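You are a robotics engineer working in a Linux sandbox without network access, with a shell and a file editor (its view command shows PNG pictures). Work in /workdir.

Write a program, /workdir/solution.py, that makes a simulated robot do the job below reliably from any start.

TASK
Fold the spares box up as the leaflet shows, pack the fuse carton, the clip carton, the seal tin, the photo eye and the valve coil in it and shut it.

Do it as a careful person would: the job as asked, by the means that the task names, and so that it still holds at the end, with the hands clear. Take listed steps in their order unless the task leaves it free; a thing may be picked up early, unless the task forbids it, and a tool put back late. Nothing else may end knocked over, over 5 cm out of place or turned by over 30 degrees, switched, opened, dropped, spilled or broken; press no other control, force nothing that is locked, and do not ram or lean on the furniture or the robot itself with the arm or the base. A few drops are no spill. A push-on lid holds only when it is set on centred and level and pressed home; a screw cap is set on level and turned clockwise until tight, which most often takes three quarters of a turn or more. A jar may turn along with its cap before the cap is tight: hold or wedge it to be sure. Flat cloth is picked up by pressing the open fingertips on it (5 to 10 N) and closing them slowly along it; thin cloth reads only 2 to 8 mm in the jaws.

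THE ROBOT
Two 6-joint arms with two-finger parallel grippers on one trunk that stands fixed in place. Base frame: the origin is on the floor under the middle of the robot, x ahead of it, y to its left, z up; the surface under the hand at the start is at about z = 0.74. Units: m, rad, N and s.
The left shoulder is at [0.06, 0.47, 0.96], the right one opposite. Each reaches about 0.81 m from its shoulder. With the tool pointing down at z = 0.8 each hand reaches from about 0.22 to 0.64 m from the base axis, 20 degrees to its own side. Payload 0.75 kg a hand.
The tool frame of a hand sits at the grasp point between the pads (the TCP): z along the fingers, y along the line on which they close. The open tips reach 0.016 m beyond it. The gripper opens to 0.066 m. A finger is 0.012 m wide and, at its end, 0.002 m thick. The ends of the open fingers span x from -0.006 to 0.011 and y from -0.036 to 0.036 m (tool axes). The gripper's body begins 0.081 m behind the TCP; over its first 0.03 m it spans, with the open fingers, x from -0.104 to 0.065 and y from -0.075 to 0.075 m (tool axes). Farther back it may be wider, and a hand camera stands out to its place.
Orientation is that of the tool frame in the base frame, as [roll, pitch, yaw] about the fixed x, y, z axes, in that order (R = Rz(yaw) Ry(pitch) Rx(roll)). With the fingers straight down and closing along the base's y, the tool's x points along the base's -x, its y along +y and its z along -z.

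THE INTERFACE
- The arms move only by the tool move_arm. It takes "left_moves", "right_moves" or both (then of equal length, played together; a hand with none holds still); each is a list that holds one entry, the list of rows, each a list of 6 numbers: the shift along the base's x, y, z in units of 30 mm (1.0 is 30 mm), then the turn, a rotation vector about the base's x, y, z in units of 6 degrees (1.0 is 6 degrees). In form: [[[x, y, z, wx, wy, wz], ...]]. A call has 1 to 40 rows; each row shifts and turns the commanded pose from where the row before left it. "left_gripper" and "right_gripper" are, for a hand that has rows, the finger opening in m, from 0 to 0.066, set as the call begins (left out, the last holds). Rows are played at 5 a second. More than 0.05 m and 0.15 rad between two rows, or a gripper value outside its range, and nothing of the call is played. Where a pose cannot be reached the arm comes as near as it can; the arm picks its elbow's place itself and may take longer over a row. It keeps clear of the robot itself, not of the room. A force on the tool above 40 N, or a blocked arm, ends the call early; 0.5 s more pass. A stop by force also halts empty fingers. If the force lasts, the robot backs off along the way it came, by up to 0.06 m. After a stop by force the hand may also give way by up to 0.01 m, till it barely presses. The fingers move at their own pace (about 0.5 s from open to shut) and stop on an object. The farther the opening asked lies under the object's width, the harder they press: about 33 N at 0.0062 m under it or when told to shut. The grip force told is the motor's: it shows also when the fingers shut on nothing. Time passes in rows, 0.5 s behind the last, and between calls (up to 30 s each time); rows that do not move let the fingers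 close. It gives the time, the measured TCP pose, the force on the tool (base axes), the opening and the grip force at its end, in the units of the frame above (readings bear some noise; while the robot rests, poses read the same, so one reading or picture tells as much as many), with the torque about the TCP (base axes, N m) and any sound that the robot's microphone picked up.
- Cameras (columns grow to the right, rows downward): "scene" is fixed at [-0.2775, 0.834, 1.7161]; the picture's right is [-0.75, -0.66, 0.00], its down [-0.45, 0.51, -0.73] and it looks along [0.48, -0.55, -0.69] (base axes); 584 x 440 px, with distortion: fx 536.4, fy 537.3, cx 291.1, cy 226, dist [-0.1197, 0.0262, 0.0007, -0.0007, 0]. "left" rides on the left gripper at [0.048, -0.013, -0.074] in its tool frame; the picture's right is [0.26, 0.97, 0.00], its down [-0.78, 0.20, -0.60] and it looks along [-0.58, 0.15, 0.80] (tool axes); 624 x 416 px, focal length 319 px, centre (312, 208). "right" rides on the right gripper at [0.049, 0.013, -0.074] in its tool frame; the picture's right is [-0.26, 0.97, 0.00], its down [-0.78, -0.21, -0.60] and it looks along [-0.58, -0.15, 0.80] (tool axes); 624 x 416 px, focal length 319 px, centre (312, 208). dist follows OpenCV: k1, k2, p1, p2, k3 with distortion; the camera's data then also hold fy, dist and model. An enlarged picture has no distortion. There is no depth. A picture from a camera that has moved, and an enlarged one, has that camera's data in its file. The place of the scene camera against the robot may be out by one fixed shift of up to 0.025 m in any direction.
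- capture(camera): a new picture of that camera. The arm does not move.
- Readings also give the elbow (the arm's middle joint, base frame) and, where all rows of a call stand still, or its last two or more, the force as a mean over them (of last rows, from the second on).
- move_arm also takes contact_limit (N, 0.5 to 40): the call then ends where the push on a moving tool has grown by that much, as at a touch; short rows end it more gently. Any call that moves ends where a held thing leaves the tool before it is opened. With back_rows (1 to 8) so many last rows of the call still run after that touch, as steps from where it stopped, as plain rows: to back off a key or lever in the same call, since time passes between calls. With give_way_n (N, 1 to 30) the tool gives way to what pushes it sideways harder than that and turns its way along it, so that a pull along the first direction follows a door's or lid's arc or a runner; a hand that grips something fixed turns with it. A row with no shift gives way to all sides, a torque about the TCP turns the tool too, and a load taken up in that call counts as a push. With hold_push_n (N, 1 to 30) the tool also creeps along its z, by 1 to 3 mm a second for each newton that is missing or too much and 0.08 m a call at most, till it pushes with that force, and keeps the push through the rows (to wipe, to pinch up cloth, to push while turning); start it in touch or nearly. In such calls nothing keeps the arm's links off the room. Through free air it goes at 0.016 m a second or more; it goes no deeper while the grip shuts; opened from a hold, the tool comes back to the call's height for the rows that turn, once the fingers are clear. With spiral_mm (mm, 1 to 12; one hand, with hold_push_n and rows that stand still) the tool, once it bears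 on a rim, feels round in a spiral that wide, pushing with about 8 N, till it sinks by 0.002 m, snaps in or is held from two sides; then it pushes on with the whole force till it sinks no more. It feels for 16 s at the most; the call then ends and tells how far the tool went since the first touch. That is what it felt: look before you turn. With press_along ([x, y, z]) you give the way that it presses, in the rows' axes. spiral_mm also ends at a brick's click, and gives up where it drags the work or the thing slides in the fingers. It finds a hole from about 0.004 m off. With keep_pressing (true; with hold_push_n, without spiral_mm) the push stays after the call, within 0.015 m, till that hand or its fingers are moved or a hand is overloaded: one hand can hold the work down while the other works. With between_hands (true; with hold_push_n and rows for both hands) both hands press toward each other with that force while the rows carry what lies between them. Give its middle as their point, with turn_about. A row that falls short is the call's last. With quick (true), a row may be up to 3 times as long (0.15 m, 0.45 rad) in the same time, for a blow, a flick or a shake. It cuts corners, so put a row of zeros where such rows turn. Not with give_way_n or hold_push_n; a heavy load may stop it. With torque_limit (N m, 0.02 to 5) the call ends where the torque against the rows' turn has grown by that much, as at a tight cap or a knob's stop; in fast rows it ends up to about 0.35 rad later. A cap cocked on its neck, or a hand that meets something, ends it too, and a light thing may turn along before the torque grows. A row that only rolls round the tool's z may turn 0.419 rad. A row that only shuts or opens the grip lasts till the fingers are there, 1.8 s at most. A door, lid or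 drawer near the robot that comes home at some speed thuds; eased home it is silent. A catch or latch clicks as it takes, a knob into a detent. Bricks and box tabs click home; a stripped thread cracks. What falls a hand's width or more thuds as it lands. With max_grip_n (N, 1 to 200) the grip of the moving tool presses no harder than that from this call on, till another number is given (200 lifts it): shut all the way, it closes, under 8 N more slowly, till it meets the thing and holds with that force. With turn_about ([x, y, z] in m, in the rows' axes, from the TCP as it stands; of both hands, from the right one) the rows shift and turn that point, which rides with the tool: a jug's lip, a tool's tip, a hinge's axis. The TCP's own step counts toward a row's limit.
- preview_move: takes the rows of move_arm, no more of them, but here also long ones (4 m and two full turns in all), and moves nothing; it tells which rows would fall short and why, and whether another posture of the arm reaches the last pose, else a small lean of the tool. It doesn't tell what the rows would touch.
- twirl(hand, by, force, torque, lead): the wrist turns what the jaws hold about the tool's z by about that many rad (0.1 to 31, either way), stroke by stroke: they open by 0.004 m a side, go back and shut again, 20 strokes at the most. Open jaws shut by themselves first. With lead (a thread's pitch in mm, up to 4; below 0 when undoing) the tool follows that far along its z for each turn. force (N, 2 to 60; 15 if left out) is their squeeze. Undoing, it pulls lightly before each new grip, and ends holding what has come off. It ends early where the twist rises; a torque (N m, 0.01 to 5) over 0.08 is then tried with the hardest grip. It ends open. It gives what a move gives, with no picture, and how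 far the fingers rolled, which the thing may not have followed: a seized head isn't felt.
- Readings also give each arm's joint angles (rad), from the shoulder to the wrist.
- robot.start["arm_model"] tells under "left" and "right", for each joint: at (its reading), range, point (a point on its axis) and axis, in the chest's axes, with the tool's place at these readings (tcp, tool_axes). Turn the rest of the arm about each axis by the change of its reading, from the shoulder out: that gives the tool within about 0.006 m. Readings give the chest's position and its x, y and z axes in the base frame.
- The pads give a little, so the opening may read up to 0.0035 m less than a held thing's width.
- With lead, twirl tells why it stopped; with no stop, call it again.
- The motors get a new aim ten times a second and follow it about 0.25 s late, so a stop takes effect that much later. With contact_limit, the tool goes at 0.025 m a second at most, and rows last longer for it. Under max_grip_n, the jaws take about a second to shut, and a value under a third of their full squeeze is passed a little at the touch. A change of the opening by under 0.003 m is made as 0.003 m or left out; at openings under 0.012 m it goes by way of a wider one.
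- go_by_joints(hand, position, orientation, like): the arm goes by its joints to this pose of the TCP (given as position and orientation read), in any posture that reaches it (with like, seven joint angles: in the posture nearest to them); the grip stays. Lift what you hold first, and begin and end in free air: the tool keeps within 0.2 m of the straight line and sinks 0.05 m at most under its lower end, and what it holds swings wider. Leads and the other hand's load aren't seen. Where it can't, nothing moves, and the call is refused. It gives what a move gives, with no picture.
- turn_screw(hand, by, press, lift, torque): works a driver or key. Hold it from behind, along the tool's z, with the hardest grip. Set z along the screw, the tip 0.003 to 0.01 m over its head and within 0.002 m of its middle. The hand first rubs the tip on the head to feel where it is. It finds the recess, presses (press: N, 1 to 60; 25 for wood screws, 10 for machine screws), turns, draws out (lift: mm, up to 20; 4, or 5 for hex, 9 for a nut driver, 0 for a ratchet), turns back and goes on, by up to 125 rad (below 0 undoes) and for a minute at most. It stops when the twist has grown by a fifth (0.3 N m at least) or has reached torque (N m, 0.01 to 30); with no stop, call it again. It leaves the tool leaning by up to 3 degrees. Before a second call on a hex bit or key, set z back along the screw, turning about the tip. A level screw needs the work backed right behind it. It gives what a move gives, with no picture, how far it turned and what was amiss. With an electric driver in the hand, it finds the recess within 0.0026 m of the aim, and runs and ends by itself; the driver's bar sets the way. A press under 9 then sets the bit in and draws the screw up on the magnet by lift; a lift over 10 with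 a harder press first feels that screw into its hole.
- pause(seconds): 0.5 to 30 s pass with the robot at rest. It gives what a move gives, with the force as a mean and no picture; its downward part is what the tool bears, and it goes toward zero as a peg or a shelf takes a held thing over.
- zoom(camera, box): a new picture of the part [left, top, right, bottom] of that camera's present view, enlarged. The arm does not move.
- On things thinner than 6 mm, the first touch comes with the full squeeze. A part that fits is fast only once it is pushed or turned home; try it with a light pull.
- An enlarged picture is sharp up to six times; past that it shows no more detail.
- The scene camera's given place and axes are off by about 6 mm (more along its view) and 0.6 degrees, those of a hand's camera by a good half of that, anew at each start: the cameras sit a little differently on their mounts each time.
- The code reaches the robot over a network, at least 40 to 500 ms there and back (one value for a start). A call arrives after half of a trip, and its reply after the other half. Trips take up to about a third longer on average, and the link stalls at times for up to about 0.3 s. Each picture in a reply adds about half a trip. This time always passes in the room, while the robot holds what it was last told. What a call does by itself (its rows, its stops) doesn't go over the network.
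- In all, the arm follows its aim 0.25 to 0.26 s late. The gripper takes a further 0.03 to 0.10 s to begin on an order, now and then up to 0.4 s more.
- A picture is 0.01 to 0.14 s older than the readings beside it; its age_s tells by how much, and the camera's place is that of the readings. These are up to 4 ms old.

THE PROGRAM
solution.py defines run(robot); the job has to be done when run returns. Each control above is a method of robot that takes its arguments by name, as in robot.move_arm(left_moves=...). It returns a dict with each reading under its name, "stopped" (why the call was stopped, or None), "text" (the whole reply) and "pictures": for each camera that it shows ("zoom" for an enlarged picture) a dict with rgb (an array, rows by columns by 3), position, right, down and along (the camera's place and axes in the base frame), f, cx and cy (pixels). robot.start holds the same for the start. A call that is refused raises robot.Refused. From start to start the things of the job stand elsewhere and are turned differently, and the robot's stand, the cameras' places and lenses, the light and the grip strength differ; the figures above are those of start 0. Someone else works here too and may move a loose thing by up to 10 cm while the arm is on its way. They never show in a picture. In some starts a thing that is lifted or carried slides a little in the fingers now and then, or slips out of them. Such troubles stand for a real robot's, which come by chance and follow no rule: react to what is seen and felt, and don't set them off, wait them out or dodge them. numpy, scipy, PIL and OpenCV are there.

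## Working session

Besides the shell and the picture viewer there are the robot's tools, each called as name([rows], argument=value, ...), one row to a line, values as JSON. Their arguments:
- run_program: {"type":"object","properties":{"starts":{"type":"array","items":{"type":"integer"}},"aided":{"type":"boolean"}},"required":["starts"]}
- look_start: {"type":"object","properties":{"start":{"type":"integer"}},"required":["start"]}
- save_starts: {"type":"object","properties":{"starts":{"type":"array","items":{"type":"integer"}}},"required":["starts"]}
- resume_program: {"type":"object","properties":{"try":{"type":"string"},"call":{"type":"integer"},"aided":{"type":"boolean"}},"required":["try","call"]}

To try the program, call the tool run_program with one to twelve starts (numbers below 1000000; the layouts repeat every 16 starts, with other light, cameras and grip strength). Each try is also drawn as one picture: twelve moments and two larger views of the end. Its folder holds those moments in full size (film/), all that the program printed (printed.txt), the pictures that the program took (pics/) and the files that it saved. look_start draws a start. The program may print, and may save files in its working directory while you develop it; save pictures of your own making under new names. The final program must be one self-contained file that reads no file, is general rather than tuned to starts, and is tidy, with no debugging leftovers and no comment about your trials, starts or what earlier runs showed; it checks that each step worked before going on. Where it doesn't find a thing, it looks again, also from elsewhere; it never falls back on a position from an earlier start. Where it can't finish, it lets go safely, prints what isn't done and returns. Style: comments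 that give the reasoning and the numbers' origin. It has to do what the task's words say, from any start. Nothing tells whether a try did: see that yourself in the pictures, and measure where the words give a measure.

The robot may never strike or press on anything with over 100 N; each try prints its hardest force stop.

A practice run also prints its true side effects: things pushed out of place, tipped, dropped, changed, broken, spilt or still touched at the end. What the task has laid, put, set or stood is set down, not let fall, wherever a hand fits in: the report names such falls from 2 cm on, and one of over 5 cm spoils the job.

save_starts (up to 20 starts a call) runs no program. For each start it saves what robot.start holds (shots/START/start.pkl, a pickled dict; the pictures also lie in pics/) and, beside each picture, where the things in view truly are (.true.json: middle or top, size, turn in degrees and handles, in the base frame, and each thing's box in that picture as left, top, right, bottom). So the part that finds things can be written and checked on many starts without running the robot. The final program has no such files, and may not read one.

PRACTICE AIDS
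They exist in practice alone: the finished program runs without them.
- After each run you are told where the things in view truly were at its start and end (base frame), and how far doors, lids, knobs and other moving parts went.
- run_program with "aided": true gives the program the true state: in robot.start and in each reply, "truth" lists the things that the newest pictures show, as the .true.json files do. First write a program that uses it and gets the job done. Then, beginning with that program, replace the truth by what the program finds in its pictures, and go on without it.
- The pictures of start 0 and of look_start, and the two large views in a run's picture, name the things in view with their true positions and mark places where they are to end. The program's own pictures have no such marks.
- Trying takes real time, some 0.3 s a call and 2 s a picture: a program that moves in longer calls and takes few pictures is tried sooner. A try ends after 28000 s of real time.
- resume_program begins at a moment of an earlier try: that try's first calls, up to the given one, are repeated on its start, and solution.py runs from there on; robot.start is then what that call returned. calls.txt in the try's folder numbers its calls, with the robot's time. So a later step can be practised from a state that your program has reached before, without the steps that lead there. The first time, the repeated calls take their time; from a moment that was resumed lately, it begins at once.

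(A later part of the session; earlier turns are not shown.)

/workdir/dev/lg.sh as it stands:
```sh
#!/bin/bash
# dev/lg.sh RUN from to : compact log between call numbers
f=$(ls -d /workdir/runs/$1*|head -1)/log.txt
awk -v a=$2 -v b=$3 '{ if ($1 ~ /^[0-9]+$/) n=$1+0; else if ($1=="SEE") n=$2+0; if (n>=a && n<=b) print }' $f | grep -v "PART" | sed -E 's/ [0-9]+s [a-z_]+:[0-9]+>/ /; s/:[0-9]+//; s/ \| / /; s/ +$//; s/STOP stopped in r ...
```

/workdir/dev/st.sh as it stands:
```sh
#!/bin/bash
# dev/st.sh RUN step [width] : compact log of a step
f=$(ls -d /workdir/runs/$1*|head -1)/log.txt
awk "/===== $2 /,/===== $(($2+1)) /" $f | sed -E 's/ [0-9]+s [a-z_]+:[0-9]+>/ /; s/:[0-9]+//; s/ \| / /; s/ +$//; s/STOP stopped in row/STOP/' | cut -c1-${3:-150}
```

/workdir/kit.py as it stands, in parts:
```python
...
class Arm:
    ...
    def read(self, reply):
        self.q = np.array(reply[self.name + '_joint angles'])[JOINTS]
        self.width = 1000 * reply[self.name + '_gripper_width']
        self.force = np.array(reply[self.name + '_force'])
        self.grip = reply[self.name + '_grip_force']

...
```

run_program(starts=[73,74,75,76,77,78,79,80], aided=true)

```text
start 73: the program ran to its end; ended at 1940 s after 959 calls; force stops 0; side effects: none; picture: runs/085_start73/film.png
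truly, at the start (base frame, m): spares box middle [0.331, -0.058, 0.741], turned -3.0 degrees; fuse carton middle [0.321, -0.367, 0.75], turned -157.0 degrees; spares box inside top [0.331, -0.056, 0.743], turned -3.0 degrees; clip carton middle [0.256, 0.324, 0.75], turned 84.0 degrees; seal tin middle [0.398, -0.429, 0.749], turned -11.0 degrees; photo eye middle [0.453, -0.286, 0.75], turned 78.0 degrees; valve coil middle [0.35, 0.328, 0.751], turned 132.0 degrees; spares box inner wall middle [0.322, -0.225, 0.741], turned to -0.0 degrees (shut 90.0, open 0.0); spares box right front ear middle [0.448, -0.171, 0.741], turned to -0.0 degrees (shut 90.0, open 0.0); spares box back wall middle [0.336, 0.05, 0.741], turned to -0.0 degrees (shut 90.0, open 0.0); spares box wall top middle [0.324, -0.196, 0.741], turned to -0.0 degrees (shut 90.0, open 0.0); spares box left back ear middle [0.213, 0.056, 0.741], turned to 0.0 degrees (shut 90.0, open 0.0); spares box front wall middle [0.325, -0.166, 0.741], turned to -0.0 degrees (shut 90.0, open 0.0); spares box lid middle [0.341, 0.153, 0.741], turned to 0.0 degrees (shut 90.0, open 0.0); spares box left side middle [0.208, -0.052, 0.741], turned to 0.0 degrees (shut 90.0, open 0.0); spares box left lid wing middle [0.229, 0.162, 0.741], turned to 0.0 degrees (shut 90.0, open 0.0)
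truly, at the end (base frame, m): spares box middle [0.373, 0.0, 0.741], turned 0.0 degrees; spares box wall top middle [0.373, -0.078, 0.794], turned to 92.8 degrees (shut 90.0, open 0.0); spares box back wall middle [0.373, 0.083, 0.768], turned to 87.7 degrees (shut 90.0, open 0.0); spares box front wall middle [0.373, -0.082, 0.768], turned to 89.5 degrees (shut 90.0, open 0.0); spares box inner wall middle [0.373, -0.074, 0.768], turned to 86.4 degrees (shut 90.0, open 0.0); spares box lid flap middle [0.373, -0.07, 0.767], turned to 85.6 degrees (shut 90.0, open 0.0)
truly, parts that move: spares box inner wall turns from 90 (shut) to 0 (open) degrees: -0 at the start, -0 to 110 on the way, 86.4 at the end; spares box right front ear turns from 90 (shut) to 0 (open) degrees: -0 at the start, -32.3 to 152 on the way, 89.6 at the end; spares box back wall turns from 90 (shut) to 0 (open) degrees: -0 at the start, -0.8 to 90.5 on the way, 87.7 at the end; spares box wall top turns from 90 (shut) to 0 (open) degrees: -0 at the start, -0.3 to 98.3 on the way, 92.8 at the end; spares box left back ear turns from 90 (shut) to 0 (open) degrees: 0 at the start, -47.1 to 151.9 on the way, 89.5 at the end; spares box front wall turns from 90 (shut) to 0 (open) degrees: -0 at the start, -0.1 to 90.7 on the way, 89.5 at the end; spares box lid turns from 90 (shut) to 0 (open) degrees: 0 at the start, -1.1 to 94.2 on the way, 94.2 at the end; spares box left side turns from 90 (shut) to 0 (open) degrees: 0 at the start, 0 to 151.5 on the way, 89.6 at the end
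real 2161 s calls 0:61 1:112 2:59 3:42 4:28 5:20 6:28 7:17 8:180 9:46 10:43 11:39 12:13 13:28 14:97 15:29 16:25 17:29 18:45 19:8 total 949

start 74: the program ran to its end; ended at 1828 s after 843 calls; force stops 0; side effects: none; picture: runs/085_start74/film.png
truly, at the start (base frame, m): spares box middle [0.478, 0.029, 0.741], turned -17.0 degrees; fuse carton middle [0.65, -0.275, 0.75], turned 112.0 degrees; spares box inside top [0.479, 0.031, 0.743], turned -17.0 degrees; clip carton middle [0.358, 0.508, 0.75], turned -137.0 degrees; seal tin middle [0.653, -0.134, 0.749], turned 9.0 degrees; photo eye middle [0.448, -0.248, 0.75], turned -25.0 degrees; valve coil middle [0.51, 0.444, 0.751], turned -155.0 degrees; spares box left lid wing middle [0.434, 0.267, 0.741], turned to 0.0 degrees (shut 90.0, open 0.0); spares box inner wall middle [0.429, -0.131, 0.741], turned to -0.0 degrees (shut 90.0, open 0.0); spares box left back ear middle [0.392, 0.168, 0.741], turned to 0.0 degrees (shut 90.0, open 0.0); spares box wall top middle [0.437, -0.103, 0.741], turned to -0.0 degrees (shut 90.0, open 0.0); spares box lid middle [0.54, 0.231, 0.741], turned to 0.0 degrees (shut 90.0, open 0.0); spares box front wall middle [0.446, -0.074, 0.741], turned to -0.0 degrees (shut 90.0, open 0.0); spares box back wall middle [0.51, 0.133, 0.741], turned to -0.0 degrees (shut 90.0, open 0.0); spares box left front ear middle [0.329, -0.037, 0.741], turned to -0.0 degrees (shut 90.0, open 0.0); spares box lid flap middle [0.569, 0.325, 0.741], turned to 0.0 degrees (shut 90.0, open 0.0)
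truly, at the end (base frame, m): spares box middle [0.375, -0.004, 0.741], turned 0.0 degrees; spares box wall top middle [0.374, -0.082, 0.795], turned to 88.1 degrees (shut 90.0, open 0.0); spares box left front ear middle [0.307, -0.082, 0.768], turned to 89.6 degrees (shut 90.0, open 0.0); spares box front wall middle [0.374, -0.086, 0.768], turned to 89.5 degrees (shut 90.0, open 0.0); spares box inner wall middle [0.374, -0.078, 0.769], turned to 91.2 degrees (shut 90.0, open 0.0); spares box left back ear middle [0.308, 0.075, 0.768], turned to 89.5 degrees (shut 90.0, open 0.0); spares box back wall middle [0.375, 0.079, 0.768], turned to 88.3 degrees (shut 90.0, open 0.0); spares box lid flap middle [0.374, -0.074, 0.768], turned to 86.6 degrees (shut 90.0, open 0.0)
truly, parts that move: spares box left lid wing turns from 90 (shut) to 0 (open) degrees: 0 at the start, 0 to 157.9 on the way, 90.4 at the end; spares box inner wall turns from 90 (shut) to 0 (open) degrees: -0 at the start, -0.1 to 109.8 on the way, 91.2 at the end; spares box left back ear turns from 90 (shut) to 0 (open) degrees: 0 at the start, -38.4 to 152 on the way, 89.5 at the end; spares box wall top turns from 90 (shut) to 0 (open) degrees: -0 at the start, -0.5 to 98.4 on the way, 88.1 at the end; spares box lid turns from 90 (shut) to 0 (open) degrees: 0 at the start, -0.7 to 93.3 on the way, 93.3 at the end; spares box front wall turns from 90 (shut) to 0 (open) degrees: -0 at the start, -0.1 to 90.6 on the way, 89.5 at the end; spares box back wall turns from 90 (shut) to 0 (open) degrees: -0 at the start, -0.5 to 90.5 on the way, 88.3 at the end; spares box left front ear turns from 90 (shut) to 0 (open) degrees: -0 at the start, -38.5 to 152 on the way, 89.6 at the end
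real 1995 s calls 0:61 1:47 2:71 3:43 4:27 5:18 6:30 7:19 8:88 9:43 10:71 11:44 12:14 13:45 14:27 15:58 16:50 17:27 18:41 19:9 total 833

start 75: the program ran to its end; ended at 1572 s after 824 calls; force stops 0; side effects: none; picture: runs/085_start75/film.png
truly, at the start (base frame, m): spares box middle [0.346, -0.123, 0.741], turned -7.0 degrees; fuse carton middle [0.276, -0.375, 0.75], turned 173.0 degrees; spares box inside top [0.346, -0.121, 0.743], turned -7.0 degrees; clip carton middle [0.503, 0.367, 0.75], turned 153.0 degrees; seal tin middle [0.36, -0.444, 0.749], turned 49.0 degrees; photo eye middle [0.474, -0.428, 0.75], turned -69.0 degrees; valve coil middle [0.455, 0.28, 0.751], turned -75.0 degrees; spares box lid middle [0.373, 0.087, 0.741], turned to 0.0 degrees (shut 90.0, open 0.0); spares box inner wall middle [0.325, -0.289, 0.741], turned to -0.0 degrees (shut 90.0, open 0.0); spares box wall top middle [0.329, -0.26, 0.741], turned to -0.0 degrees (shut 90.0, open 0.0); spares box back wall middle [0.36, -0.016, 0.741], turned to -0.0 degrees (shut 90.0, open 0.0); spares box front wall middle [0.333, -0.23, 0.741], turned to -0.0 degrees (shut 90.0, open 0.0); spares box left lid wing middle [0.262, 0.104, 0.741], turned to 0.0 degrees (shut 90.0, open 0.0); spares box right front ear middle [0.455, -0.245, 0.741], turned to -0.0 degrees (shut 90.0, open 0.0); spares box lid flap middle [0.385, 0.184, 0.741], turned to 0.0 degrees (shut 90.0, open 0.0); spares box left back ear middle [0.238, -0.001, 0.741], turned to 0.0 degrees (shut 90.0, open 0.0)
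truly, at the end (base frame, m): spares box middle [0.373, -0.011, 0.741], turned 0.0 degrees; spares box wall top middle [0.373, -0.089, 0.794], turned to 90.6 degrees (shut 90.0, open 0.0); spares box left front ear middle [0.305, -0.088, 0.768], turned to 89.6 degrees (shut 90.0, open 0.0); spares box front wall middle [0.373, -0.093, 0.768], turned to 89.5 degrees (shut 90.0, open 0.0); spares box inner wall middle [0.373, -0.085, 0.768], turned to 88.6 degrees (shut 90.0, open 0.0); spares box back wall middle [0.374, 0.072, 0.768], turned to 87.6 degrees (shut 90.0, open 0.0); spares box lid flap middle [0.373, -0.081, 0.773], turned to 87.5 degrees (shut 90.0, open 0.0)
truly, parts that move: spares box lid turns from 90 (shut) to 0 (open) degrees: 0 at the start, -0.5 to 92.6 on the way, 92.2 at the end; spares box inner wall turns from 90 (shut) to 0 (open) degrees: -0 at the start, -0 to 110.3 on the way, 88.6 at the end; spares box wall top turns from 90 (shut) to 0 (open) degrees: -0 at the start, -0 to 97.4 on the way, 90.6 at the end; spares box back wall turns from 90 (shut) to 0 (open) degrees: -0 at the start, -1 to 90.5 on the way, 87.6 at the end; spares box front wall turns from 90 (shut) to 0 (open) degrees: -0 at the start, -0.1 to 90.6 on the way, 89.5 at the end; spares box left lid wing turns from 90 (shut) to 0 (open) degrees: 0 at the start, 0 to 152.2 on the way, 89.3 at the end; spares box right front ear turns from 90 (shut) to 0 (open) degrees: -0 at the start, -26.4 to 153.3 on the way, 89.6 at the end; spares box lid flap turns from 90 (shut) to 0 (open) degrees: 0 at the start, 0 to 126.5 on the way, 87.5 at the end
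real 1764 s calls 0:62 1:64 2:62 3:55 4:25 5:17 6:28 7:18 8:88 9:50 10:49 11:42 12:11 13:23 14:27 15:89 16:27 17:29 18:40 19:8 total 814

start 76: the program ran to its end; ended at 2183 s after 902 calls; force stops 0; side effects: none; picture: runs/085_start76/film.png
truly, at the start (base frame, m): spares box middle [0.377, -0.006, 0.741], turned -10.0 degrees; fuse carton middle [0.377, -0.385, 0.75], turned 145.0 degrees; spares box inside top [0.377, -0.004, 0.743], turned -10.0 degrees; clip carton middle [0.519, 0.39, 0.75], turned 68.0 degrees; seal tin middle [0.392, -0.298, 0.749], turned 28.0 degrees; photo eye middle [0.292, -0.258, 0.75], turned -175.0 degrees; valve coil middle [0.422, 0.34, 0.751], turned -94.0 degrees; spares box inner wall middle [0.349, -0.171, 0.741], turned to 0.0 degrees (shut 90.0, open 0.0); spares box wall top middle [0.354, -0.142, 0.741], turned to 0.0 degrees (shut 90.0, open 0.0); spares box front wall middle [0.359, -0.113, 0.741], turned to 0.0 degrees (shut 90.0, open 0.0); spares box right front ear middle [0.48, -0.132, 0.741], turned to -0.0 degrees (shut 90.0, open 0.0); spares box left front ear middle [0.238, -0.092, 0.741], turned to 0.0 degrees (shut 90.0, open 0.0); spares box left back ear middle [0.273, 0.12, 0.741], turned to 0.0 degrees (shut 90.0, open 0.0); spares box left side middle [0.255, 0.014, 0.741], turned to 0.0 degrees (shut 90.0, open 0.0); spares box back wall middle [0.394, 0.101, 0.741], turned to 0.0 degrees (shut 90.0, open 0.0); spares box right side middle [0.498, -0.026, 0.741], turned to 0.0 degrees (shut 90.0, open 0.0)
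truly, at the end (base frame, m): spares box middle [0.374, -0.007, 0.741], turned 0.0 degrees; spares box wall top middle [0.374, -0.086, 0.794], turned to 91.1 degrees (shut 90.0, open 0.0); spares box inner wall middle [0.374, -0.082, 0.768], turned to 88.1 degrees (shut 90.0, open 0.0); spares box left back ear middle [0.308, 0.072, 0.768], turned to 89.6 degrees (shut 90.0, open 0.0); spares box back wall middle [0.375, 0.076, 0.768], turned to 87.9 degrees (shut 90.0, open 0.0)
truly, parts that move: spares box inner wall turns from 90 (shut) to 0 (open) degrees: 0 at the start, -0.2 to 110.6 on the way, 88.1 at the end; spares box wall top turns from 90 (shut) to 0 (open) degrees: 0 at the start, 0 to 97.9 on the way, 91.1 at the end; spares box front wall turns from 90 (shut) to 0 (open) degrees: 0 at the start, -0.1 to 90.6 on the way, 89.5 at the end; spares box right front ear turns from 90 (shut) to 0 (open) degrees: -0 at the start, -34.6 to 152.6 on the way, 89.6 at the end; spares box left front ear turns from 90 (shut) to 0 (open) degrees: 0 at the start, -47.4 to 151.8 on the way, 89.6 at the end; spares box left back ear turns from 90 (shut) to 0 (open) degrees: 0 at the start, -47.3 to 152 on the way, 89.6 at the end; spares box left side turns from 90 (shut) to 0 (open) degrees: 0 at the start, 0 to 151.6 on the way, 89.9 at the end; spares box back wall turns from 90 (shut) to 0 (open) degrees: 0 at the start, -1.3 to 90.5 on the way, 87.9 at the end
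real 2267 s calls 0:61 1:91 2:67 3:44 4:30 5:20 6:27 7:17 8:95 9:46 10:42 11:45 12:12 13:51 14:29 15:28 16:106 17:32 18:39 19:10 total 892

start 77: the program ran to its end; ended at 1769 s after 968 calls; force stops 0; side effects: none; picture: runs/085_start77/film.png
truly, at the start (base frame, m): spares box middle [0.462, -0.147, 0.741], turned 5.0 degrees; fuse carton middle [0.612, -0.529, 0.75], turned 93.0 degrees; spares box inside top [0.462, -0.145, 0.743], turned 5.0 degrees; clip carton middle [0.483, 0.383, 0.75], turned 167.0 degrees; seal tin middle [0.392, -0.496, 0.749], turned 144.0 degrees; photo eye middle [0.585, -0.427, 0.75], turned 141.0 degrees; valve coil middle [0.579, 0.172, 0.751], turned 131.0 degrees; spares box left lid wing middle [0.331, 0.057, 0.741], turned to 0.0 degrees (shut 90.0, open 0.0); spares box lid middle [0.444, 0.064, 0.741], turned to 0.0 degrees (shut 90.0, open 0.0); spares box left back ear middle [0.33, -0.05, 0.741], turned to 0.0 degrees (shut 90.0, open 0.0); spares box back wall middle [0.452, -0.039, 0.741], turned to -0.0 degrees (shut 90.0, open 0.0); spares box lid flap middle [0.435, 0.162, 0.741], turned to 0.0 degrees (shut 90.0, open 0.0); spares box left side middle [0.339, -0.157, 0.741], turned to 0.0 degrees (shut 90.0, open 0.0); spares box right lid wing middle [0.555, 0.077, 0.741], turned to 0.0 degrees (shut 90.0, open 0.0); spares box inner wall middle [0.476, -0.314, 0.741], turned to -0.0 degrees (shut 90.0, open 0.0); spares box right back ear middle [0.575, -0.029, 0.741], turned to 0.0 degrees (shut 90.0, open 0.0)
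truly, at the end (base frame, m): spares box middle [0.4, -0.001, 0.741], turned 0.0 degrees; spares box wall top middle [0.4, -0.08, 0.795], turned to 83.9 degrees (shut 90.0, open 0.0); spares box back wall middle [0.4, 0.082, 0.768], turned to 87.8 degrees (shut 90.0, open 0.0); spares box inner wall middle [0.4, -0.076, 0.769], turned to 95.3 degrees (shut 90.0, open 0.0)
truly, parts that move: spares box left lid wing turns from 90 (shut) to 0 (open) degrees: 0 at the start, 0 to 156.8 on the way, 90 at the end; spares box lid turns from 90 (shut) to 0 (open) degrees: 0 at the start, -0.8 to 94.1 on the way, 94.1 at the end; spares box left back ear turns from 90 (shut) to 0 (open) degrees: 0 at the start, -41 to 152 on the way, 89.8 at the end; spares box back wall turns from 90 (shut) to 0 (open) degrees: -0 at the start, -1.3 to 90.5 on the way, 87.8 at the end; spares box lid flap turns from 90 (shut) to 0 (open) degrees: 0 at the start, 0 to 126.5 on the way, 85.7 at the end; spares box left side turns from 90 (shut) to 0 (open) degrees: 0 at the start, 0 to 150 on the way, 89.6 at the end; spares box right lid wing turns from 90 (shut) to 0 (open) degrees: 0 at the start, 0 to 162.1 on the way, 95.2 at the end; spares box inner wall turns from 90 (shut) to 0 (open) degrees: -0 at the start, -0.1 to 109.8 on the way, 95.3 at the end
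real 1984 s calls 0:60 1:96 2:56 3:43 4:34 5:19 6:41 7:20 8:176 9:44 10:46 11:36 12:12 13:29 14:69 15:24 16:45 17:58 18:40 19:10 total 958

start 78: the program ran to its end; ended at 2047 s after 931 calls; force stops 0; side effects: none; picture: runs/085_start78/film.png
truly, at the start (base frame, m): spares box middle [0.397, 0.041, 0.741], turned 33.0 degrees; fuse carton middle [0.39, -0.23, 0.75], turned -70.0 degrees; spares box inside top [0.396, 0.043, 0.743], turned 33.0 degrees; clip carton middle [0.27, 0.437, 0.75], turned -74.0 degrees; seal tin middle [0.545, -0.378, 0.749], turned 40.0 degrees; photo eye middle [0.261, -0.261, 0.75], turned 47.0 degrees; valve coil middle [0.43, 0.508, 0.751], turned -180.0 degrees; spares box right back ear middle [0.442, 0.198, 0.741], turned to 0.0 degrees (shut 90.0, open 0.0); spares box back wall middle [0.338, 0.132, 0.741], turned to -0.0 degrees (shut 90.0, open 0.0); spares box right lid wing middle [0.375, 0.282, 0.741], turned to 0.0 degrees (shut 90.0, open 0.0); spares box lid middle [0.282, 0.219, 0.741], turned to -0.0 degrees (shut 90.0, open 0.0); spares box right side middle [0.5, 0.108, 0.741], turned to 0.0 degrees (shut 90.0, open 0.0); spares box lid flap middle [0.229, 0.301, 0.741], turned to 0.0 degrees (shut 90.0, open 0.0); spares box left lid wing middle [0.186, 0.16, 0.741], turned to 0.0 degrees (shut 90.0, open 0.0); spares box left back ear middle [0.235, 0.065, 0.741], turned to 0.0 degrees (shut 90.0, open 0.0); spares box left side middle [0.293, -0.026, 0.741], turned to 0.0 degrees (shut 90.0, open 0.0)
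truly, at the end (base frame, m): spares box middle [0.383, -0.02, 0.741], turned -1.0 degrees; spares box wall top middle [0.381, -0.099, 0.794], turned to 92.0 degrees (shut 90.0, open 0.0); spares box left front ear middle [0.314, -0.097, 0.768], turned to 89.6 degrees (shut 90.0, open 0.0); spares box front wall middle [0.381, -0.102, 0.768], turned to 89.5 degrees (shut 90.0, open 0.0); spares box inner wall middle [0.382, -0.095, 0.768], turned to 87.3 degrees (shut 90.0, open 0.0); spares box left back ear middle [0.318, 0.06, 0.768], turned to 89.5 degrees (shut 90.0, open 0.0); spares box back wall middle [0.385, 0.062, 0.768], turned to 87.8 degrees (shut 90.0, open 0.0); spares box lid middle [0.383, -0.013, 0.791], turned to 94.7 degrees (shut 90.0, open 0.0)
truly, parts that move: spares box right back ear turns from 90 (shut) to 0 (open) degrees: 0 at the start, -27.4 to 151.4 on the way, 89.5 at the end; spares box back wall turns from 90 (shut) to 0 (open) degrees: -0 at the start, -1 to 90.5 on the way, 87.8 at the end; spares box right lid wing turns from 90 (shut) to 0 (open) degrees: 0 at the start, 0 to 158.6 on the way, 93.1 at the end; spares box lid turns from 90 (shut) to 0 (open) degrees: -0 at the start, -0.8 to 94.7 on the way, 94.7 at the end; spares box right side turns from 90 (shut) to 0 (open) degrees: 0 at the start, 0 to 146.2 on the way, 89.7 at the end; spares box lid flap turns from 90 (shut) to 0 (open) degrees: 0 at the start, 0 to 126.8 on the way, 85.1 at the end; spares box left lid wing turns from 90 (shut) to 0 (open) degrees: 0 at the start, 0 to 150 on the way, 88.5 at the end; spares box left back ear turns from 90 (shut) to 0 (open) degrees: 0 at the start, -47.2 to 151.9 on the way, 89.5 at the end
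real 2123 s calls 0:61 1:94 2:93 3:43 4:28 5:18 6:25 7:19 8:92 9:44 10:44 11:38 12:12 13:96 14:24 15:32 16:84 17:23 18:41 19:10 total 921

start 79: the program ran to its end; ended at 2151 s after 1044 calls; force stops 0; side effects: none; picture: runs/085_start79/film.png
truly, at the start (base frame, m): spares box middle [0.374, -0.047, 0.741], turned -3.0 degrees; fuse carton middle [0.33, -0.281, 0.75], turned -2.0 degrees; spares box inside top [0.374, -0.046, 0.743], turned -3.0 degrees; clip carton middle [0.584, 0.428, 0.75], turned 102.0 degrees; seal tin middle [0.427, -0.426, 0.749], turned -4.0 degrees; photo eye middle [0.539, -0.321, 0.75], turned -76.0 degrees; valve coil middle [0.288, 0.282, 0.751], turned -108.0 degrees; spares box inner wall middle [0.367, -0.215, 0.741], turned to -0.0 degrees (shut 90.0, open 0.0); spares box wall top middle [0.368, -0.185, 0.741], turned to -0.0 degrees (shut 90.0, open 0.0); spares box back wall middle [0.379, 0.061, 0.741], turned to -0.0 degrees (shut 90.0, open 0.0); spares box front wall middle [0.369, -0.156, 0.741], turned to -0.0 degrees (shut 90.0, open 0.0); spares box right front ear middle [0.492, -0.161, 0.741], turned to -0.0 degrees (shut 90.0, open 0.0); spares box left back ear middle [0.257, 0.066, 0.741], turned to 0.0 degrees (shut 90.0, open 0.0); spares box lid middle [0.384, 0.164, 0.741], turned to 0.0 degrees (shut 90.0, open 0.0); spares box left lid wing middle [0.272, 0.172, 0.741], turned to 0.0 degrees (shut 90.0, open 0.0); spares box left side middle [0.251, -0.042, 0.741], turned to 0.0 degrees (shut 90.0, open 0.0)
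truly, at the end (base frame, m): spares box middle [0.392, -0.014, 0.741], turned 1.0 degrees; spares box wall top middle [0.393, -0.093, 0.795], turned to 83.0 degrees (shut 90.0, open 0.0); spares box front wall middle [0.393, -0.096, 0.768], turned to 89.5 degrees (shut 90.0, open 0.0); spares box inner wall middle [0.393, -0.089, 0.769], turned to 96.2 degrees (shut 90.0, open 0.0); spares box left back ear middle [0.323, 0.063, 0.768], turned to 89.7 degrees (shut 90.0, open 0.0); spares box back wall middle [0.391, 0.068, 0.768], turned to 87.8 degrees (shut 90.0, open 0.0); spares box lid flap middle [0.393, -0.085, 0.767], turned to 85.5 degrees (shut 90.0, open 0.0)
truly, parts that move: spares box inner wall turns from 90 (shut) to 0 (open) degrees: -0 at the start, -0 to 110.4 on the way, 96.2 at the end; spares box wall top turns from 90 (shut) to 0 (open) degrees: -0 at the start, -0.4 to 98.5 on the way, 83 at the end; spares box back wall turns from 90 (shut) to 0 (open) degrees: -0 at the start, -0.7 to 90.5 on the way, 87.8 at the end; spares box front wall turns from 90 (shut) to 0 (open) degrees: -0 at the start, -0.1 to 90.6 on the way, 89.5 at the end; spares box right front ear turns from 90 (shut) to 0 (open) degrees: -0 at the start, -30.4 to 153.2 on the way, 89.6 at the end; spares box left back ear turns from 90 (shut) to 0 (open) degrees: 0 at the start, -41.2 to 152 on the way, 89.7 at the end; spares box lid turns from 90 (shut) to 0 (open) degrees: 0 at the start, -1 to 94.3 on the way, 94.3 at the end; spares box left lid wing turns from 90 (shut) to 0 (open) degrees: 0 at the start, 0 to 160.4 on the way, 90.7 at the end
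real 2231 s calls 0:61 1:98 2:58 3:43 4:25 5:20 6:29 7:20 8:103 9:77 10:49 11:42 12:12 13:25 14:31 15:96 16:26 17:167 18:42 19:10 total 1034

start 80: the program ran to its end; ended at 1831 s after 860 calls; force stops 0; side effects: none; picture: runs/085_start80/film.png
truly, at the start (base frame, m): spares box middle [0.369, 0.076, 0.741], turned -27.0 degrees; fuse carton middle [0.448, -0.277, 0.75], turned 168.0 degrees; spares box inside top [0.37, 0.077, 0.743], turned -27.0 degrees; clip carton middle [0.494, 0.445, 0.75], turned -136.0 degrees; seal tin middle [0.476, -0.349, 0.749], turned 14.0 degrees; photo eye middle [0.54, -0.206, 0.75], turned -29.0 degrees; valve coil middle [0.296, 0.437, 0.751], turned -29.0 degrees; spares box inner wall middle [0.292, -0.073, 0.741], turned to -0.0 degrees (shut 90.0, open 0.0); spares box wall top middle [0.306, -0.047, 0.741], turned to -0.0 degrees (shut 90.0, open 0.0); spares box front wall middle [0.319, -0.02, 0.741], turned to -0.0 degrees (shut 90.0, open 0.0); spares box right front ear middle [0.429, -0.076, 0.741], turned to -0.0 degrees (shut 90.0, open 0.0); spares box right side middle [0.478, 0.02, 0.741], turned to 0.0 degrees (shut 90.0, open 0.0); spares box left back ear middle [0.308, 0.228, 0.741], turned to 0.0 degrees (shut 90.0, open 0.0); spares box left front ear middle [0.21, 0.036, 0.741], turned to -0.0 degrees (shut 90.0, open 0.0); spares box back wall middle [0.418, 0.172, 0.741], turned to -0.0 degrees (shut 90.0, open 0.0); spares box left lid wing middle [0.367, 0.318, 0.741], turned to 0.0 degrees (shut 90.0, open 0.0)
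truly, at the end (base frame, m): spares box middle [0.377, 0.0, 0.741], turned 0.0 degrees; spares box wall top middle [0.377, -0.078, 0.795], turned to 89.4 degrees (shut 90.0, open 0.0); spares box left front ear middle [0.309, -0.078, 0.768], turned to 89.6 degrees (shut 90.0, open 0.0); spares box front wall middle [0.377, -0.082, 0.768], turned to 89.5 degrees (shut 90.0, open 0.0); spares box left back ear middle [0.31, 0.079, 0.768], turned to 89.5 degrees (shut 90.0, open 0.0); spares box back wall middle [0.377, 0.083, 0.768], turned to 87.7 degrees (shut 90.0, open 0.0); spares box inner wall middle [0.377, -0.075, 0.768], turned to 89.8 degrees (shut 90.0, open 0.0); spares box lid flap middle [0.377, -0.07, 0.768], turned to 85.9 degrees (shut 90.0, open 0.0)
truly, parts that move: spares box inner wall turns from 90 (shut) to 0 (open) degrees: -0 at the start, -0.1 to 110.4 on the way, 89.8 at the end; spares box wall top turns from 90 (shut) to 0 (open) degrees: -0 at the start, -0 to 98 on the way, 89.4 at the end; spares box front wall turns from 90 (shut) to 0 (open) degrees: -0 at the start, -0.1 to 90.7 on the way, 89.5 at the end; spares box right front ear turns from 90 (shut) to 0 (open) degrees: -0 at the start, -29.2 to 150.9 on the way, 89.6 at the end; spares box right side turns from 90 (shut) to 0 (open) degrees: 0 at the start, 0 to 147.2 on the way, 89.6 at the end; spares box left back ear turns from 90 (shut) to 0 (open) degrees: 0 at the start, -47.9 to 151.5 on the way, 89.5 at the end; spares box left front ear turns from 90 (shut) to 0 (open) degrees: -0 at the start, -47.9 to 151.1 on the way, 89.6 at the end; spares box back wall turns from 90 (shut) to 0 (open) degrees: -0 at the start, -1.3 to 90.5 on the way, 87.7 at the end
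real 1993 s calls 0:61 1:62 2:65 3:42 4:25 5:19 6:39 7:18 8:116 9:48 10:44 11:38 12:11 13:25 14:90 15:27 16:24 17:45 18:44 19:7 total 850
```

```bash
cd /workdir; cat dev/last.py; python dev/last.py 085 4; for r in 73 77; do echo == $r; dev/st.sh 085_start$r 8 170 | grep -E "SEE|TROUBLE|STOP|click" | cut -c1-170; done
```

```text
"""last hand picture of each try of a run: python dev/last.py RUN [k from end]"""
import sys,glob; from PIL import Image, ImageDraw
k=int(sys.argv[2]) if len(sys.argv)>2 else 1
ds=sorted(glob.glob('runs/%s_start*'%sys.argv[1])); W,H=416,277; C=4
o=Image.new('RGB',(W*C,H*(-(-len(ds)//C))))
for i,d in enumerate(ds):
    f=sorted(glob.glob(d+'/pics/*_[lr]*.png'),key=lambda f:int(f.split('/')[-1].split('_')[0]))[-k]
    im=Image.open(f).crop((104,0,520,277)); ImageDraw.Draw(im).text((4,4),f[5:],fill=(255,255,0)); o.paste(im,(i%C*W,i//C*H))
o.save('/tmp/a.png')
== 73
  SEE 374 ok [379.1 -24.4  -6.6] err [-0.2 -0.7  0. ] far front ear 86(90)
  SEE 399 ok [382.2 -20.7  -5.9] err [ 0.1 -0.5 -0.1] front wall -1(0) wall top 5(-0) inner wall 8(14) far front ear 86(90)
  SEE 414 ok [382.9 -20.7  -5.9] err [ 0.6 -1.   0.1] front wall 49(50) wall top 8(1) inner wall 8(16) near front ear 86(90) far front ear 85(90)
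  SEE 432 ok [382.3 -19.7  -5.9] err [ 0.  -0.3 -0.1] front wall 51(51) wall top 40(58) inner wall 42(21) far front ear 85(89)
440 roll_through r [2,-54,22,2,-83,25] e2.2 w29/1 F[2,4,2] wt=97 iw=55 ffe=90 B=(384,-17,741,-5,0)  STOP 3 (right hand): the held thing left the tool; the comma
444 roll_through r [3,-59,26,3,-81,29] e8.7 w22/5 F[4,4,4] wt=98 iw=59 B=(385,-16,741,-5,0)  STOP 2 (right hand): the held thing left the tool; the comma
468 roll_through r [-2,-51,24,-1,-80,27] e4.1 w29/4 F[2,3,1] fw=89 wt=92 iw=57 B=(387,-14,741,-4,0)  STOP 3 (right hand): the held thing left the tool; the comma
493 roll_through r [-2,-52,22,-1,-80,25] e2.7 w28/1 F[3,4,0] fw=88 wt=88 iw=66 ffe=90  STOP 3 (right hand): the held thing left the tool; the comma
  SEE 517 ok [389.7 -13.5  -3.3] err [ 0.7 -0.4 -0.1] front wall 51(52) wall top 59(57) inner wall 56(59) near front ear 86(90)
  SEE 523 ok [366.4 -27.5  -4.2] err [-0.2 -0.6  0.1] near front ear 86(90)
  SEE 531 ok [381.5 -20.4  -3.7] err [-0.3 -0.8 -0.1] near front ear 86(90)
541 lock_tabs r [2,-72,18,2,-84,21] e6.9 w13/20 F[-11,-18,13] wt=80 iw=101 click, click
  SEE 547 ok [382.8 -18.1  -3.1] err [ 0.3  0.  -0. ] front wall 90(90) wall top 95(79) inner wall 93(100) near front ear 86(90) far front ear 85(90)
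== 77
  SEE 380 ok [376.5 -14.7  -1.8] err [ 0.6  0.2 -0.1]
401 pinch r [-2,-131,13,-2,-168,39] e2.7 w46/0 F[3,3,-1] wt=-1 iw=10 B=(383,-15,741,-1,0)  STOP 2 (right hand): the held thing left the tool; the comma
  SEE 408 ok [375.8 -13.2  -1.5] err [ 0.6  0.4 -0.2] front wall 1(0) wall top 2(-1) inner wall 6(10)
  SEE 425 ok [375.1 -13.   -1.4] err [ 0.9  0.6 -0.1] front wall 50(50) wall top 7(1) inner wall 6(12) near front ear 87(90)
  SEE 443 ok [374.9 -12.1  -1.3] err [ 1.   1.5 -0.2] front wall 51(52) wall top 42(58) inner wall 40(20)
516 travel r [9,-152,137,8,-183,97] e11.4 w50/0 F[1,0,0] fw=42 wt=46 iw=37 bw=0 ns=88 B=(377,-21,741,2,0)  STOP 5 (right hand): the held thing left the tool; the comma
  SEE 522 ok [370.3 -17.9   1.7] err [ 0.3  1.4 -0.1] front wall 41(42) wall top 28(46) inner wall 57(37)
528 roll_through r [2,-55,22,2,-85,26] e2.8 w30/2 F[-1,-1,1] wt=84 iw=66 nfe=90 fs=89 ffe=91 B=(378,-20,741,2,0)  STOP 3 (right hand): the held thing left the tool; the c
532 roll_through r [4,-61,26,4,-82,29] e8.5 w22/4 F[2,3,1] wt=88 iw=73 bw=1 nfe=91 ffe=91 B=(379,-17,743,3,1)  STOP 2 (right hand): the held thing left the tool; the comm
539 lock_tabs r [8,-70,25,8,-81,27] e5.7 w12/14 F[-6,-14,3] wt=80 iw=101 B=(382,-15,742,3,1) click, click
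  SEE 545 ok [374.7 -13.6   3.3] err [ 0.5  0.3 -0.2] front wall 90(90) wall top 94(80) inner wall 94(100) near front ear 86(90)
```

View /tmp/a.png

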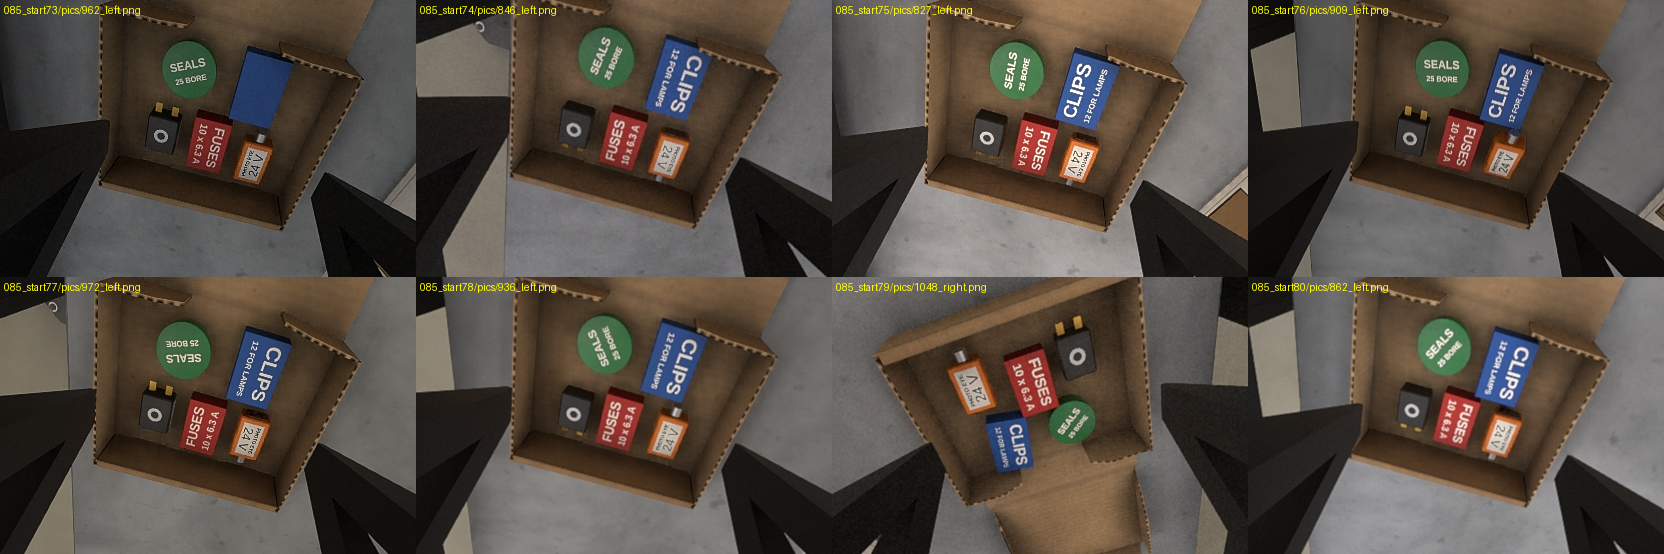

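```bash
cd /workdir && cat > dev/locks.py <<'E'
"""each attempt to lock the tabs: python dev/locks.py GLOB.."""
import glob,re,sys
for g in sys.argv[1:]:
  for f in sorted(glob.glob('/workdir/runs/%s*/log.txt'%g)):
    t=open(f).read()
    if '===== 8 ' not in t: continue
    L=t.split('===== 8 ')[1].split('===== 9')[0].split('\n'); st={}; out=[]; cur=None; last=None; stop=0
    for l in L:
        for k,v in re.findall(r'\b(fw|wt|iw|bw)=(-?\d+)',l): st[k]=int(v)
        b=re.search(r'B=\((-?\d+),(-?\d+),(\d+),',l)
        if b: st['z']=int(b.group(3))-741
        m=re.search(r'\| [lr] \[(-?\d+),(-?\d+),(-?\d+),(-?\d+),(-?\d+),(-?\d+)\] e([\d.]+) w(\d+)/(\d+) F\[(.*?)\]',l)
        if 'left the tool' in l and 'roll_through' in l: stop+=1
        if not m: continue
        if re.search(r'>lock_tabs:',l):
            if cur is None: cur=dict(z0=last[0],w0=last[1],bz=last[2],n=0,stop=stop,click=0); stop=0
            cur['n']+=1; cur['z']=int(m.group(3)); cur['wt']=st.get('wt'); cur['w']=int(m.group(8))
            if 'click' in l: cur['click']+=l.count('click')
        elif cur and not re.search(r'lock_tabs:\d+>',l):
            out.append('%s[z%d w%d b%d s%d>z%d wt%d]'%('OK' if cur['click'] else 'no',cur['z0'],cur['w0'],cur['bz'],cur['stop'],cur['z'],cur['wt'])); cur=None
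        last=(int(m.group(3)),int(m.group(8)),st.get('z',0))
    print(f[14:17],f.split('start')[1].split('/')[0],' '.join(out))
E
python dev/locks.py 078 084 085
```

```text
078 44 OK[z24 w20 b1 s1>z24 wt80]
078 50 OK[z26 w22 b1 s2>z28 wt80]
078 51 OK[z26 w22 b1 s3>z29 wt80]
078 52 OK[z28 w23 b1 s2>z28 wt79]
078 53 no[z27 w22 b2 s2>z26 wt72] OK[z19 w24 b0 s0>z20 wt80]
078 54 OK[z23 w22 b0 s1>z24 wt80]
078 55 no[z27 w22 b2 s3>z28 wt76] no[z47 w36 b0 s0>z52 wt64] no[z29 w48 b1 s0>z39 wt15] no[z26 w21 b1 s2>z24 wt72] no[z19 w21 b0 s0>z16 wt71] no[z19 w23 b0 s0>z17 wt70] no[z18 w22 b0 s0>z15 wt70] no[z20 w22 b0 s0>z20 wt67]
078 56 no[z26 w23 b2 s2>z27 wt87] OK[z23 w22 b0 s0>z21 wt79]
078 57 OK[z25 w23 b1 s2>z25 wt80]
078 58 no[z26 w22 b1 s1>z25 wt77] OK[z18 w23 b0 s0>z19 wt80]
078 59 no[z22 w25 b0 s0>z24 wt90] no[z25 w22 b1 s2>z28 wt74] OK[z18 w24 b0 s0>z18 wt80]
078 60 no[z23 w25 b0 s0>z21 wt69] OK[z20 w22 b0 s0>z18 wt79]
084 61 no[z31 w23 b0 s3>z34 wt81] OK[z25 w22 b0 s2>z25 wt79]
084 62 no[z21 w25 b0 s0>z20 wt90] OK[z27 w21 b3 s2>z25 wt79]
084 63 OK[z23 w24 b0 s1>z24 wt80]
084 64 OK[z26 w22 b2 s2>z24 wt80]
084 65 no[z26 w24 b0 s2>z30 wt90] OK[z23 w23 b0 s0>z24 wt79]
084 66 no[z25 w22 b0 s2>z30 wt91] no[z23 w22 b0 s0>z21 wt69] no[z18 w23 b0 s0>z16 wt78]
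084 67 no[z23 w25 b1 s1>z24 wt69] OK[z19 w22 b0 s0>z19 wt80]
084 68 OK[z30 w22 b2 s2>z28 wt80]
084 69 no[z27 w22 b1 s2>z26 wt69] OK[z18 w23 b0 s0>z18 wt80]
084 70 OK[z27 w22 b1 s2>z27 wt80]
084 71 OK[z25 w23 b1 s1>z25 wt80]
084 72 no[z27 w22 b2 s2>z25 wt68] OK[z19 w24 b0 s0>z18 wt79]
085 73 no[z28 w22 b1 s2>z30 wt93] no[z27 w22 b0 s1>z30 wt83] no[z26 w24 b0 s1>z28 wt70] OK[z18 w22 b0 s0>z18 wt80]
085 74 OK[z23 w24 b0 s0>z25 wt79]
085 75 OK[z24 w23 b1 s1>z26 wt79]
085 76 OK[z25 w23 b1 s1>z25 wt80]
085 77 no[z22 w25 b0 s0>z24 wt89] no[z24 w51 b0 s0>z22 wt52] no[z25 w49 b0 s0>z27 wt43] OK[z26 w22 b2 s2>z25 wt80]
085 78 OK[z27 w23 b2 s2>z25 wt80]
085 79 OK[z25 w23 b2 s2>z25 wt80]
085 80 no[z30 w24 b0 s3>z32 wt71] OK[z21 w22 b0 s0>z21 wt80]
```

```bash
cd /workdir && dev/lg.sh 085_start77 444 492 150; echo; dev/lg.sh 085_start73 439 456 150
```

```text
444 travel r [0,-109,76,0,-145,32] e2.7 w58/0 F[-3,-2,3]
445 roll_front r [-1,-108,77,-1,-145,33] e2.3 w58/0 F[0,1,-4]
446 roll_front r [0,-109,79,1,-146,35] e0.9 w58/0 F[-1,0,-5]
447 arc r [1,-47,71,0,-92,35] e1.8 w58/0 F[0,-1,-4] fw=78 wt=65 iw=21
448 roll_through r [2,-43,66,2,-89,40] e2.6 w52/0 F[-5,-5,2] fw=85 wt=66
449 roll_through r [1,-40,54,1,-86,41] e3.4 w48/0 F[-4,-4,3] fw=89 wt=74 iw=24 nfe=90 fs=88 ffe=91
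450 roll_through r [2,-42,40,2,-85,38] e3.4 w43/1 F[-4,-7,5] fw=90 wt=87 iw=28 fs=89 ffe=93
451 roll_through r [3,-47,31,3,-85,34] e4.8 w38/2 F[-5,-9,6] wt=96 iw=34 fs=90
452 roll_through r [4,-56,24,4,-86,28] e5.1 w30/5 F[-5,-10,10] wt=98 iw=49 ffe=92
453 roll_through r [5,-61,22,5,-86,26] e6.4 w25/7 F[-5,-11,13] wt=97 iw=61 B=(382,-14,741,-1,0)
454 lock_tabs r [4,-62,23,4,-84,26] e1.2 w22/23 F[4,2,6] wt=96 iw=62 nfe=91 ffe=91
455 lock_tabs r [4,-63,24,4,-84,26] e1.1 w21/20 F[6,2,6] nfe=90
456 lock_tabs r [4,-64,26,4,-84,26] e0.4 w20/21 F[4,0,7] fw=89 iw=64 ffe=90
457 lock_tabs r [4,-65,27,4,-84,26] e0.6 w19/20 F[6,1,7] wt=95 iw=66
458 lock_tabs r [3,-65,28,3,-84,26] e1.5 w18/18 F[5,1,7]
459 lock_tabs r [3,-66,28,3,-84,26] e0.9 w18/17 F[5,1,6] wt=94
460 lock_tabs r [2,-66,28,3,-84,25] e1.2 w18/14 F[4,-1,4]
461 lock_tabs r [3,-65,27,3,-84,25] e1.6 w18/16 F[-6,-12,17]
462 lock_tabs r [3,-65,26,3,-84,25] e4.0 w19/16 F[-8,-14,19]
463 lock_tabs r [3,-65,25,3,-84,25] e6.7 w19/15 F[-9,-15,22] iw=67
464 lock_tabs r [3,-63,24,3,-83,25] e9.4 w20/15 F[-7,-14,24] fw=90 wt=89 iw=72 fs=89
465 relax r [3,-63,25,3,-83,26] e0.5 w20/15 F[1,-4,12]
466 roll_through r [2,-57,18,2,-85,21] e5.0 w28/3 F[-2,-9,6] wt=92 iw=63 nfe=91 fs=90 ffe=92
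467 roll_through r [-5,-47,17,-4,-84,20] e11.7 w38/3 F[7,5,-4] wt=87 iw=58 nfe=90 fs=89 ffe=90
468 roll_through r [-6,-39,30,-5,-85,28] e9.9 w46/9 F[7,7,-9] fw=86 wt=75 bw=2 nfe=89 ffe=89 B=(381,-14,744,-1,2)
469 roll_through r [-6,-42,46,-5,-94,32] e8.5 w54/21 F[3,2,-6] fw=72 wt=48 iw=53 bw=0 fs=87 B=(381,-14,742,-1,0)
470 roll_through r [-2,-44,59,-1,-94,32] e6.4 w57/16 F[3,-2,-8] fw=67 wt=45 iw=47 B=(384,-13,742,0,0)
471 roll_through r [0,-39,57,1,-91,42] e5.6 w54/22 F[-8,-13,-3] fw=69 iw=55 bw=4 B=(386,-12,747,0,4)
472 roll_through r [0,-33,43,1,-86,40] e6.1 w53/20 F[-8,-13,-1] fw=80 iw=58 bw=2 B=(386,-12,745,0,3)
473 roll_through r [-1,-34,32,-1,-86,35] e6.1 w52/21 F[-6,-11,-1] fw=83 wt=47 iw=62 bw=1 B=(385,-11,743,-1,1)
474 roll_through r [-2,-36,27,-1,-87,33] e9.4 w51/21 F[-4,-9,3] wt=46 iw=66 bw=0 B=(385,-11,741,-1,0)
475 roll_through r [-1,-41,24,-1,-92,32] e10.1 w51/20 F[-5,-6,10] fw=80 wt=50 iw=69
476 lock_tabs r [-1,-41,27,-1,-92,32] e1.0 w51/23 F[4,5,4] fw=78 wt=48 iw=70 ffe=88
477 lock_tabs r [-1,-42,28,-1,-92,31] e1.0 w51/23 F[3,5,5] fw=77 wt=47
478 lock_tabs r [-2,-42,30,-2,-93,30] e1.4 w51/23 F[2,4,5] fw=75 wt=46
479 lock_tabs r [-1,-43,32,-1,-94,30] e1.1 w51/23 F[3,3,6] fw=73
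480 lock_tabs r [0,-44,34,0,-95,30] e0.4 w51/23 F[2,2,5] fw=70
481 lock_tabs r [0,-46,36,-1,-96,29] e0.7 w51/23 F[1,1,7] fw=68 ffe=87
482 lock_tabs r [0,-45,36,-1,-95,29] e0.8 w51/15 F[1,2,5] wt=47 iw=68 ffe=88
483 lock_tabs r [-1,-44,32,-1,-95,27] e1.1 w51/15 F[-7,-9,10] fw=70 wt=50 iw=67 nfe=90 fs=89 ffe=90
484 lock_tabs r [-1,-44,28,-2,-94,26] e1.8 w51/15 F[-7,-7,10] fw=72 wt=52 nfe=92 fs=90 ffe=91
485 lock_tabs r [-1,-43,26,-2,-93,26] e3.5 w50/14 F[-8,-8,11] fw=74 iw=68 nfe=94 fs=91 ffe=94
486 lock_tabs r [0,-42,22,-1,-92,25] e4.5 w50/12 F[-7,-7,11] fw=77 iw=70 nfe=95 fs=92 ffe=95
487 relax r [-1,-42,22,-2,-91,25] e1.0 w50/14 F[-3,-2,6] fw=78 nfe=90
488 roll_through r [0,-44,20,-1,-92,26] e1.0 w48/20 F[-5,-8,6] fw=79 wt=42 iw=83
489 roll_through r [0,-43,21,-1,-91,25] e6.8 w48/20 F[4,6,0] fw=78 iw=82 nfe=89 fs=90 ffe=91
490 roll_through r [0,-42,28,-1,-90,26] e10.5 w48/21 F[6,7,-6] fw=76 wt=38 fs=88 ffe=88 B=(385,-11,742,-1,0)
491 roll_through r [1,-43,48,2,-94,34] e5.9 w52/14 F[4,4,0] fw=70 wt=43 iw=48 fs=87 B=(385,-11,741,-1,0)
492 roll_through r [2,-46,59,2,-95,33] e7.1 w55/11 F[5,0,-7] fw=66 wt=38 iw=42 B=(385,-11,742,-1,0)

439 roll_through r [1,-46,31,1,-83,34] e3.5 w37/2 F[-6,-8,6] wt=96 iw=34 fs=90
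440 roll_through r [2,-54,22,2,-83,25] e2.2 w29/1 F[2,4,2] wt=97 iw=55 ffe=90 B=(384,-17,741,-5,0)  STOP 3 (right hand): the held thing left the tool;
441 roll_through l [1,53,4] e6.9 w0/16 F[0,0,9] iw=52
442 roll_through l [1,53,4] e7.1 w0/15 F[1,-1,11]
443 roll_through r [1,-53,26,1,-82,29] e4.5 w29/3 F[6,7,-5] iw=50
444 roll_through r [3,-59,26,3,-81,29] e8.7 w22/5 F[4,4,4] wt=98 iw=59 B=(385,-16,741,-5,0)  STOP 2 (right hand): the held thing left the tool; the co
445 roll_through l [1,54,4] e7.6 w0/16 F[1,-2,7]
446 roll_through l [1,54,4] e7.7 w0/16 F[3,-2,12]
447 roll_through r [3,-59,28,3,-80,31] e10.4 w22/5 F[-6,-8,-1] iw=60 B=(385,-16,742,-5,0)
448 lock_tabs r [4,-60,27,4,-81,30] e2.3 w20/17 F[6,5,-2] wt=97 iw=61 B=(386,-16,742,-5,0)
449 lock_tabs r [3,-60,29,3,-79,30] e1.7 w19/19 F[6,6,-4] wt=96 iw=62
450 lock_tabs r [4,-61,30,4,-79,30] e1.0 w18/18 F[5,3,-2] fw=89 iw=64 B=(386,-16,741,-5,0)
451 lock_tabs r [4,-62,30,4,-79,29] e1.5 w18/17 F[5,5,-4] B=(386,-15,741,-5,0)
452 lock_tabs r [4,-62,31,4,-79,29] e1.2 w17/16 F[5,6,-4]
453 lock_tabs r [4,-63,31,4,-80,29] e1.1 w17/15 F[5,5,-4]
454 lock_tabs r [4,-63,31,4,-79,29] e1.2 w17/16 F[5,5,-3]
455 lock_tabs r [4,-62,32,4,-79,30] e3.1 w17/15 F[-5,-7,4]
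456 lock_tabs r [4,-63,31,4,-80,30] e5.2 w17/15 F[-8,-10,7]
```

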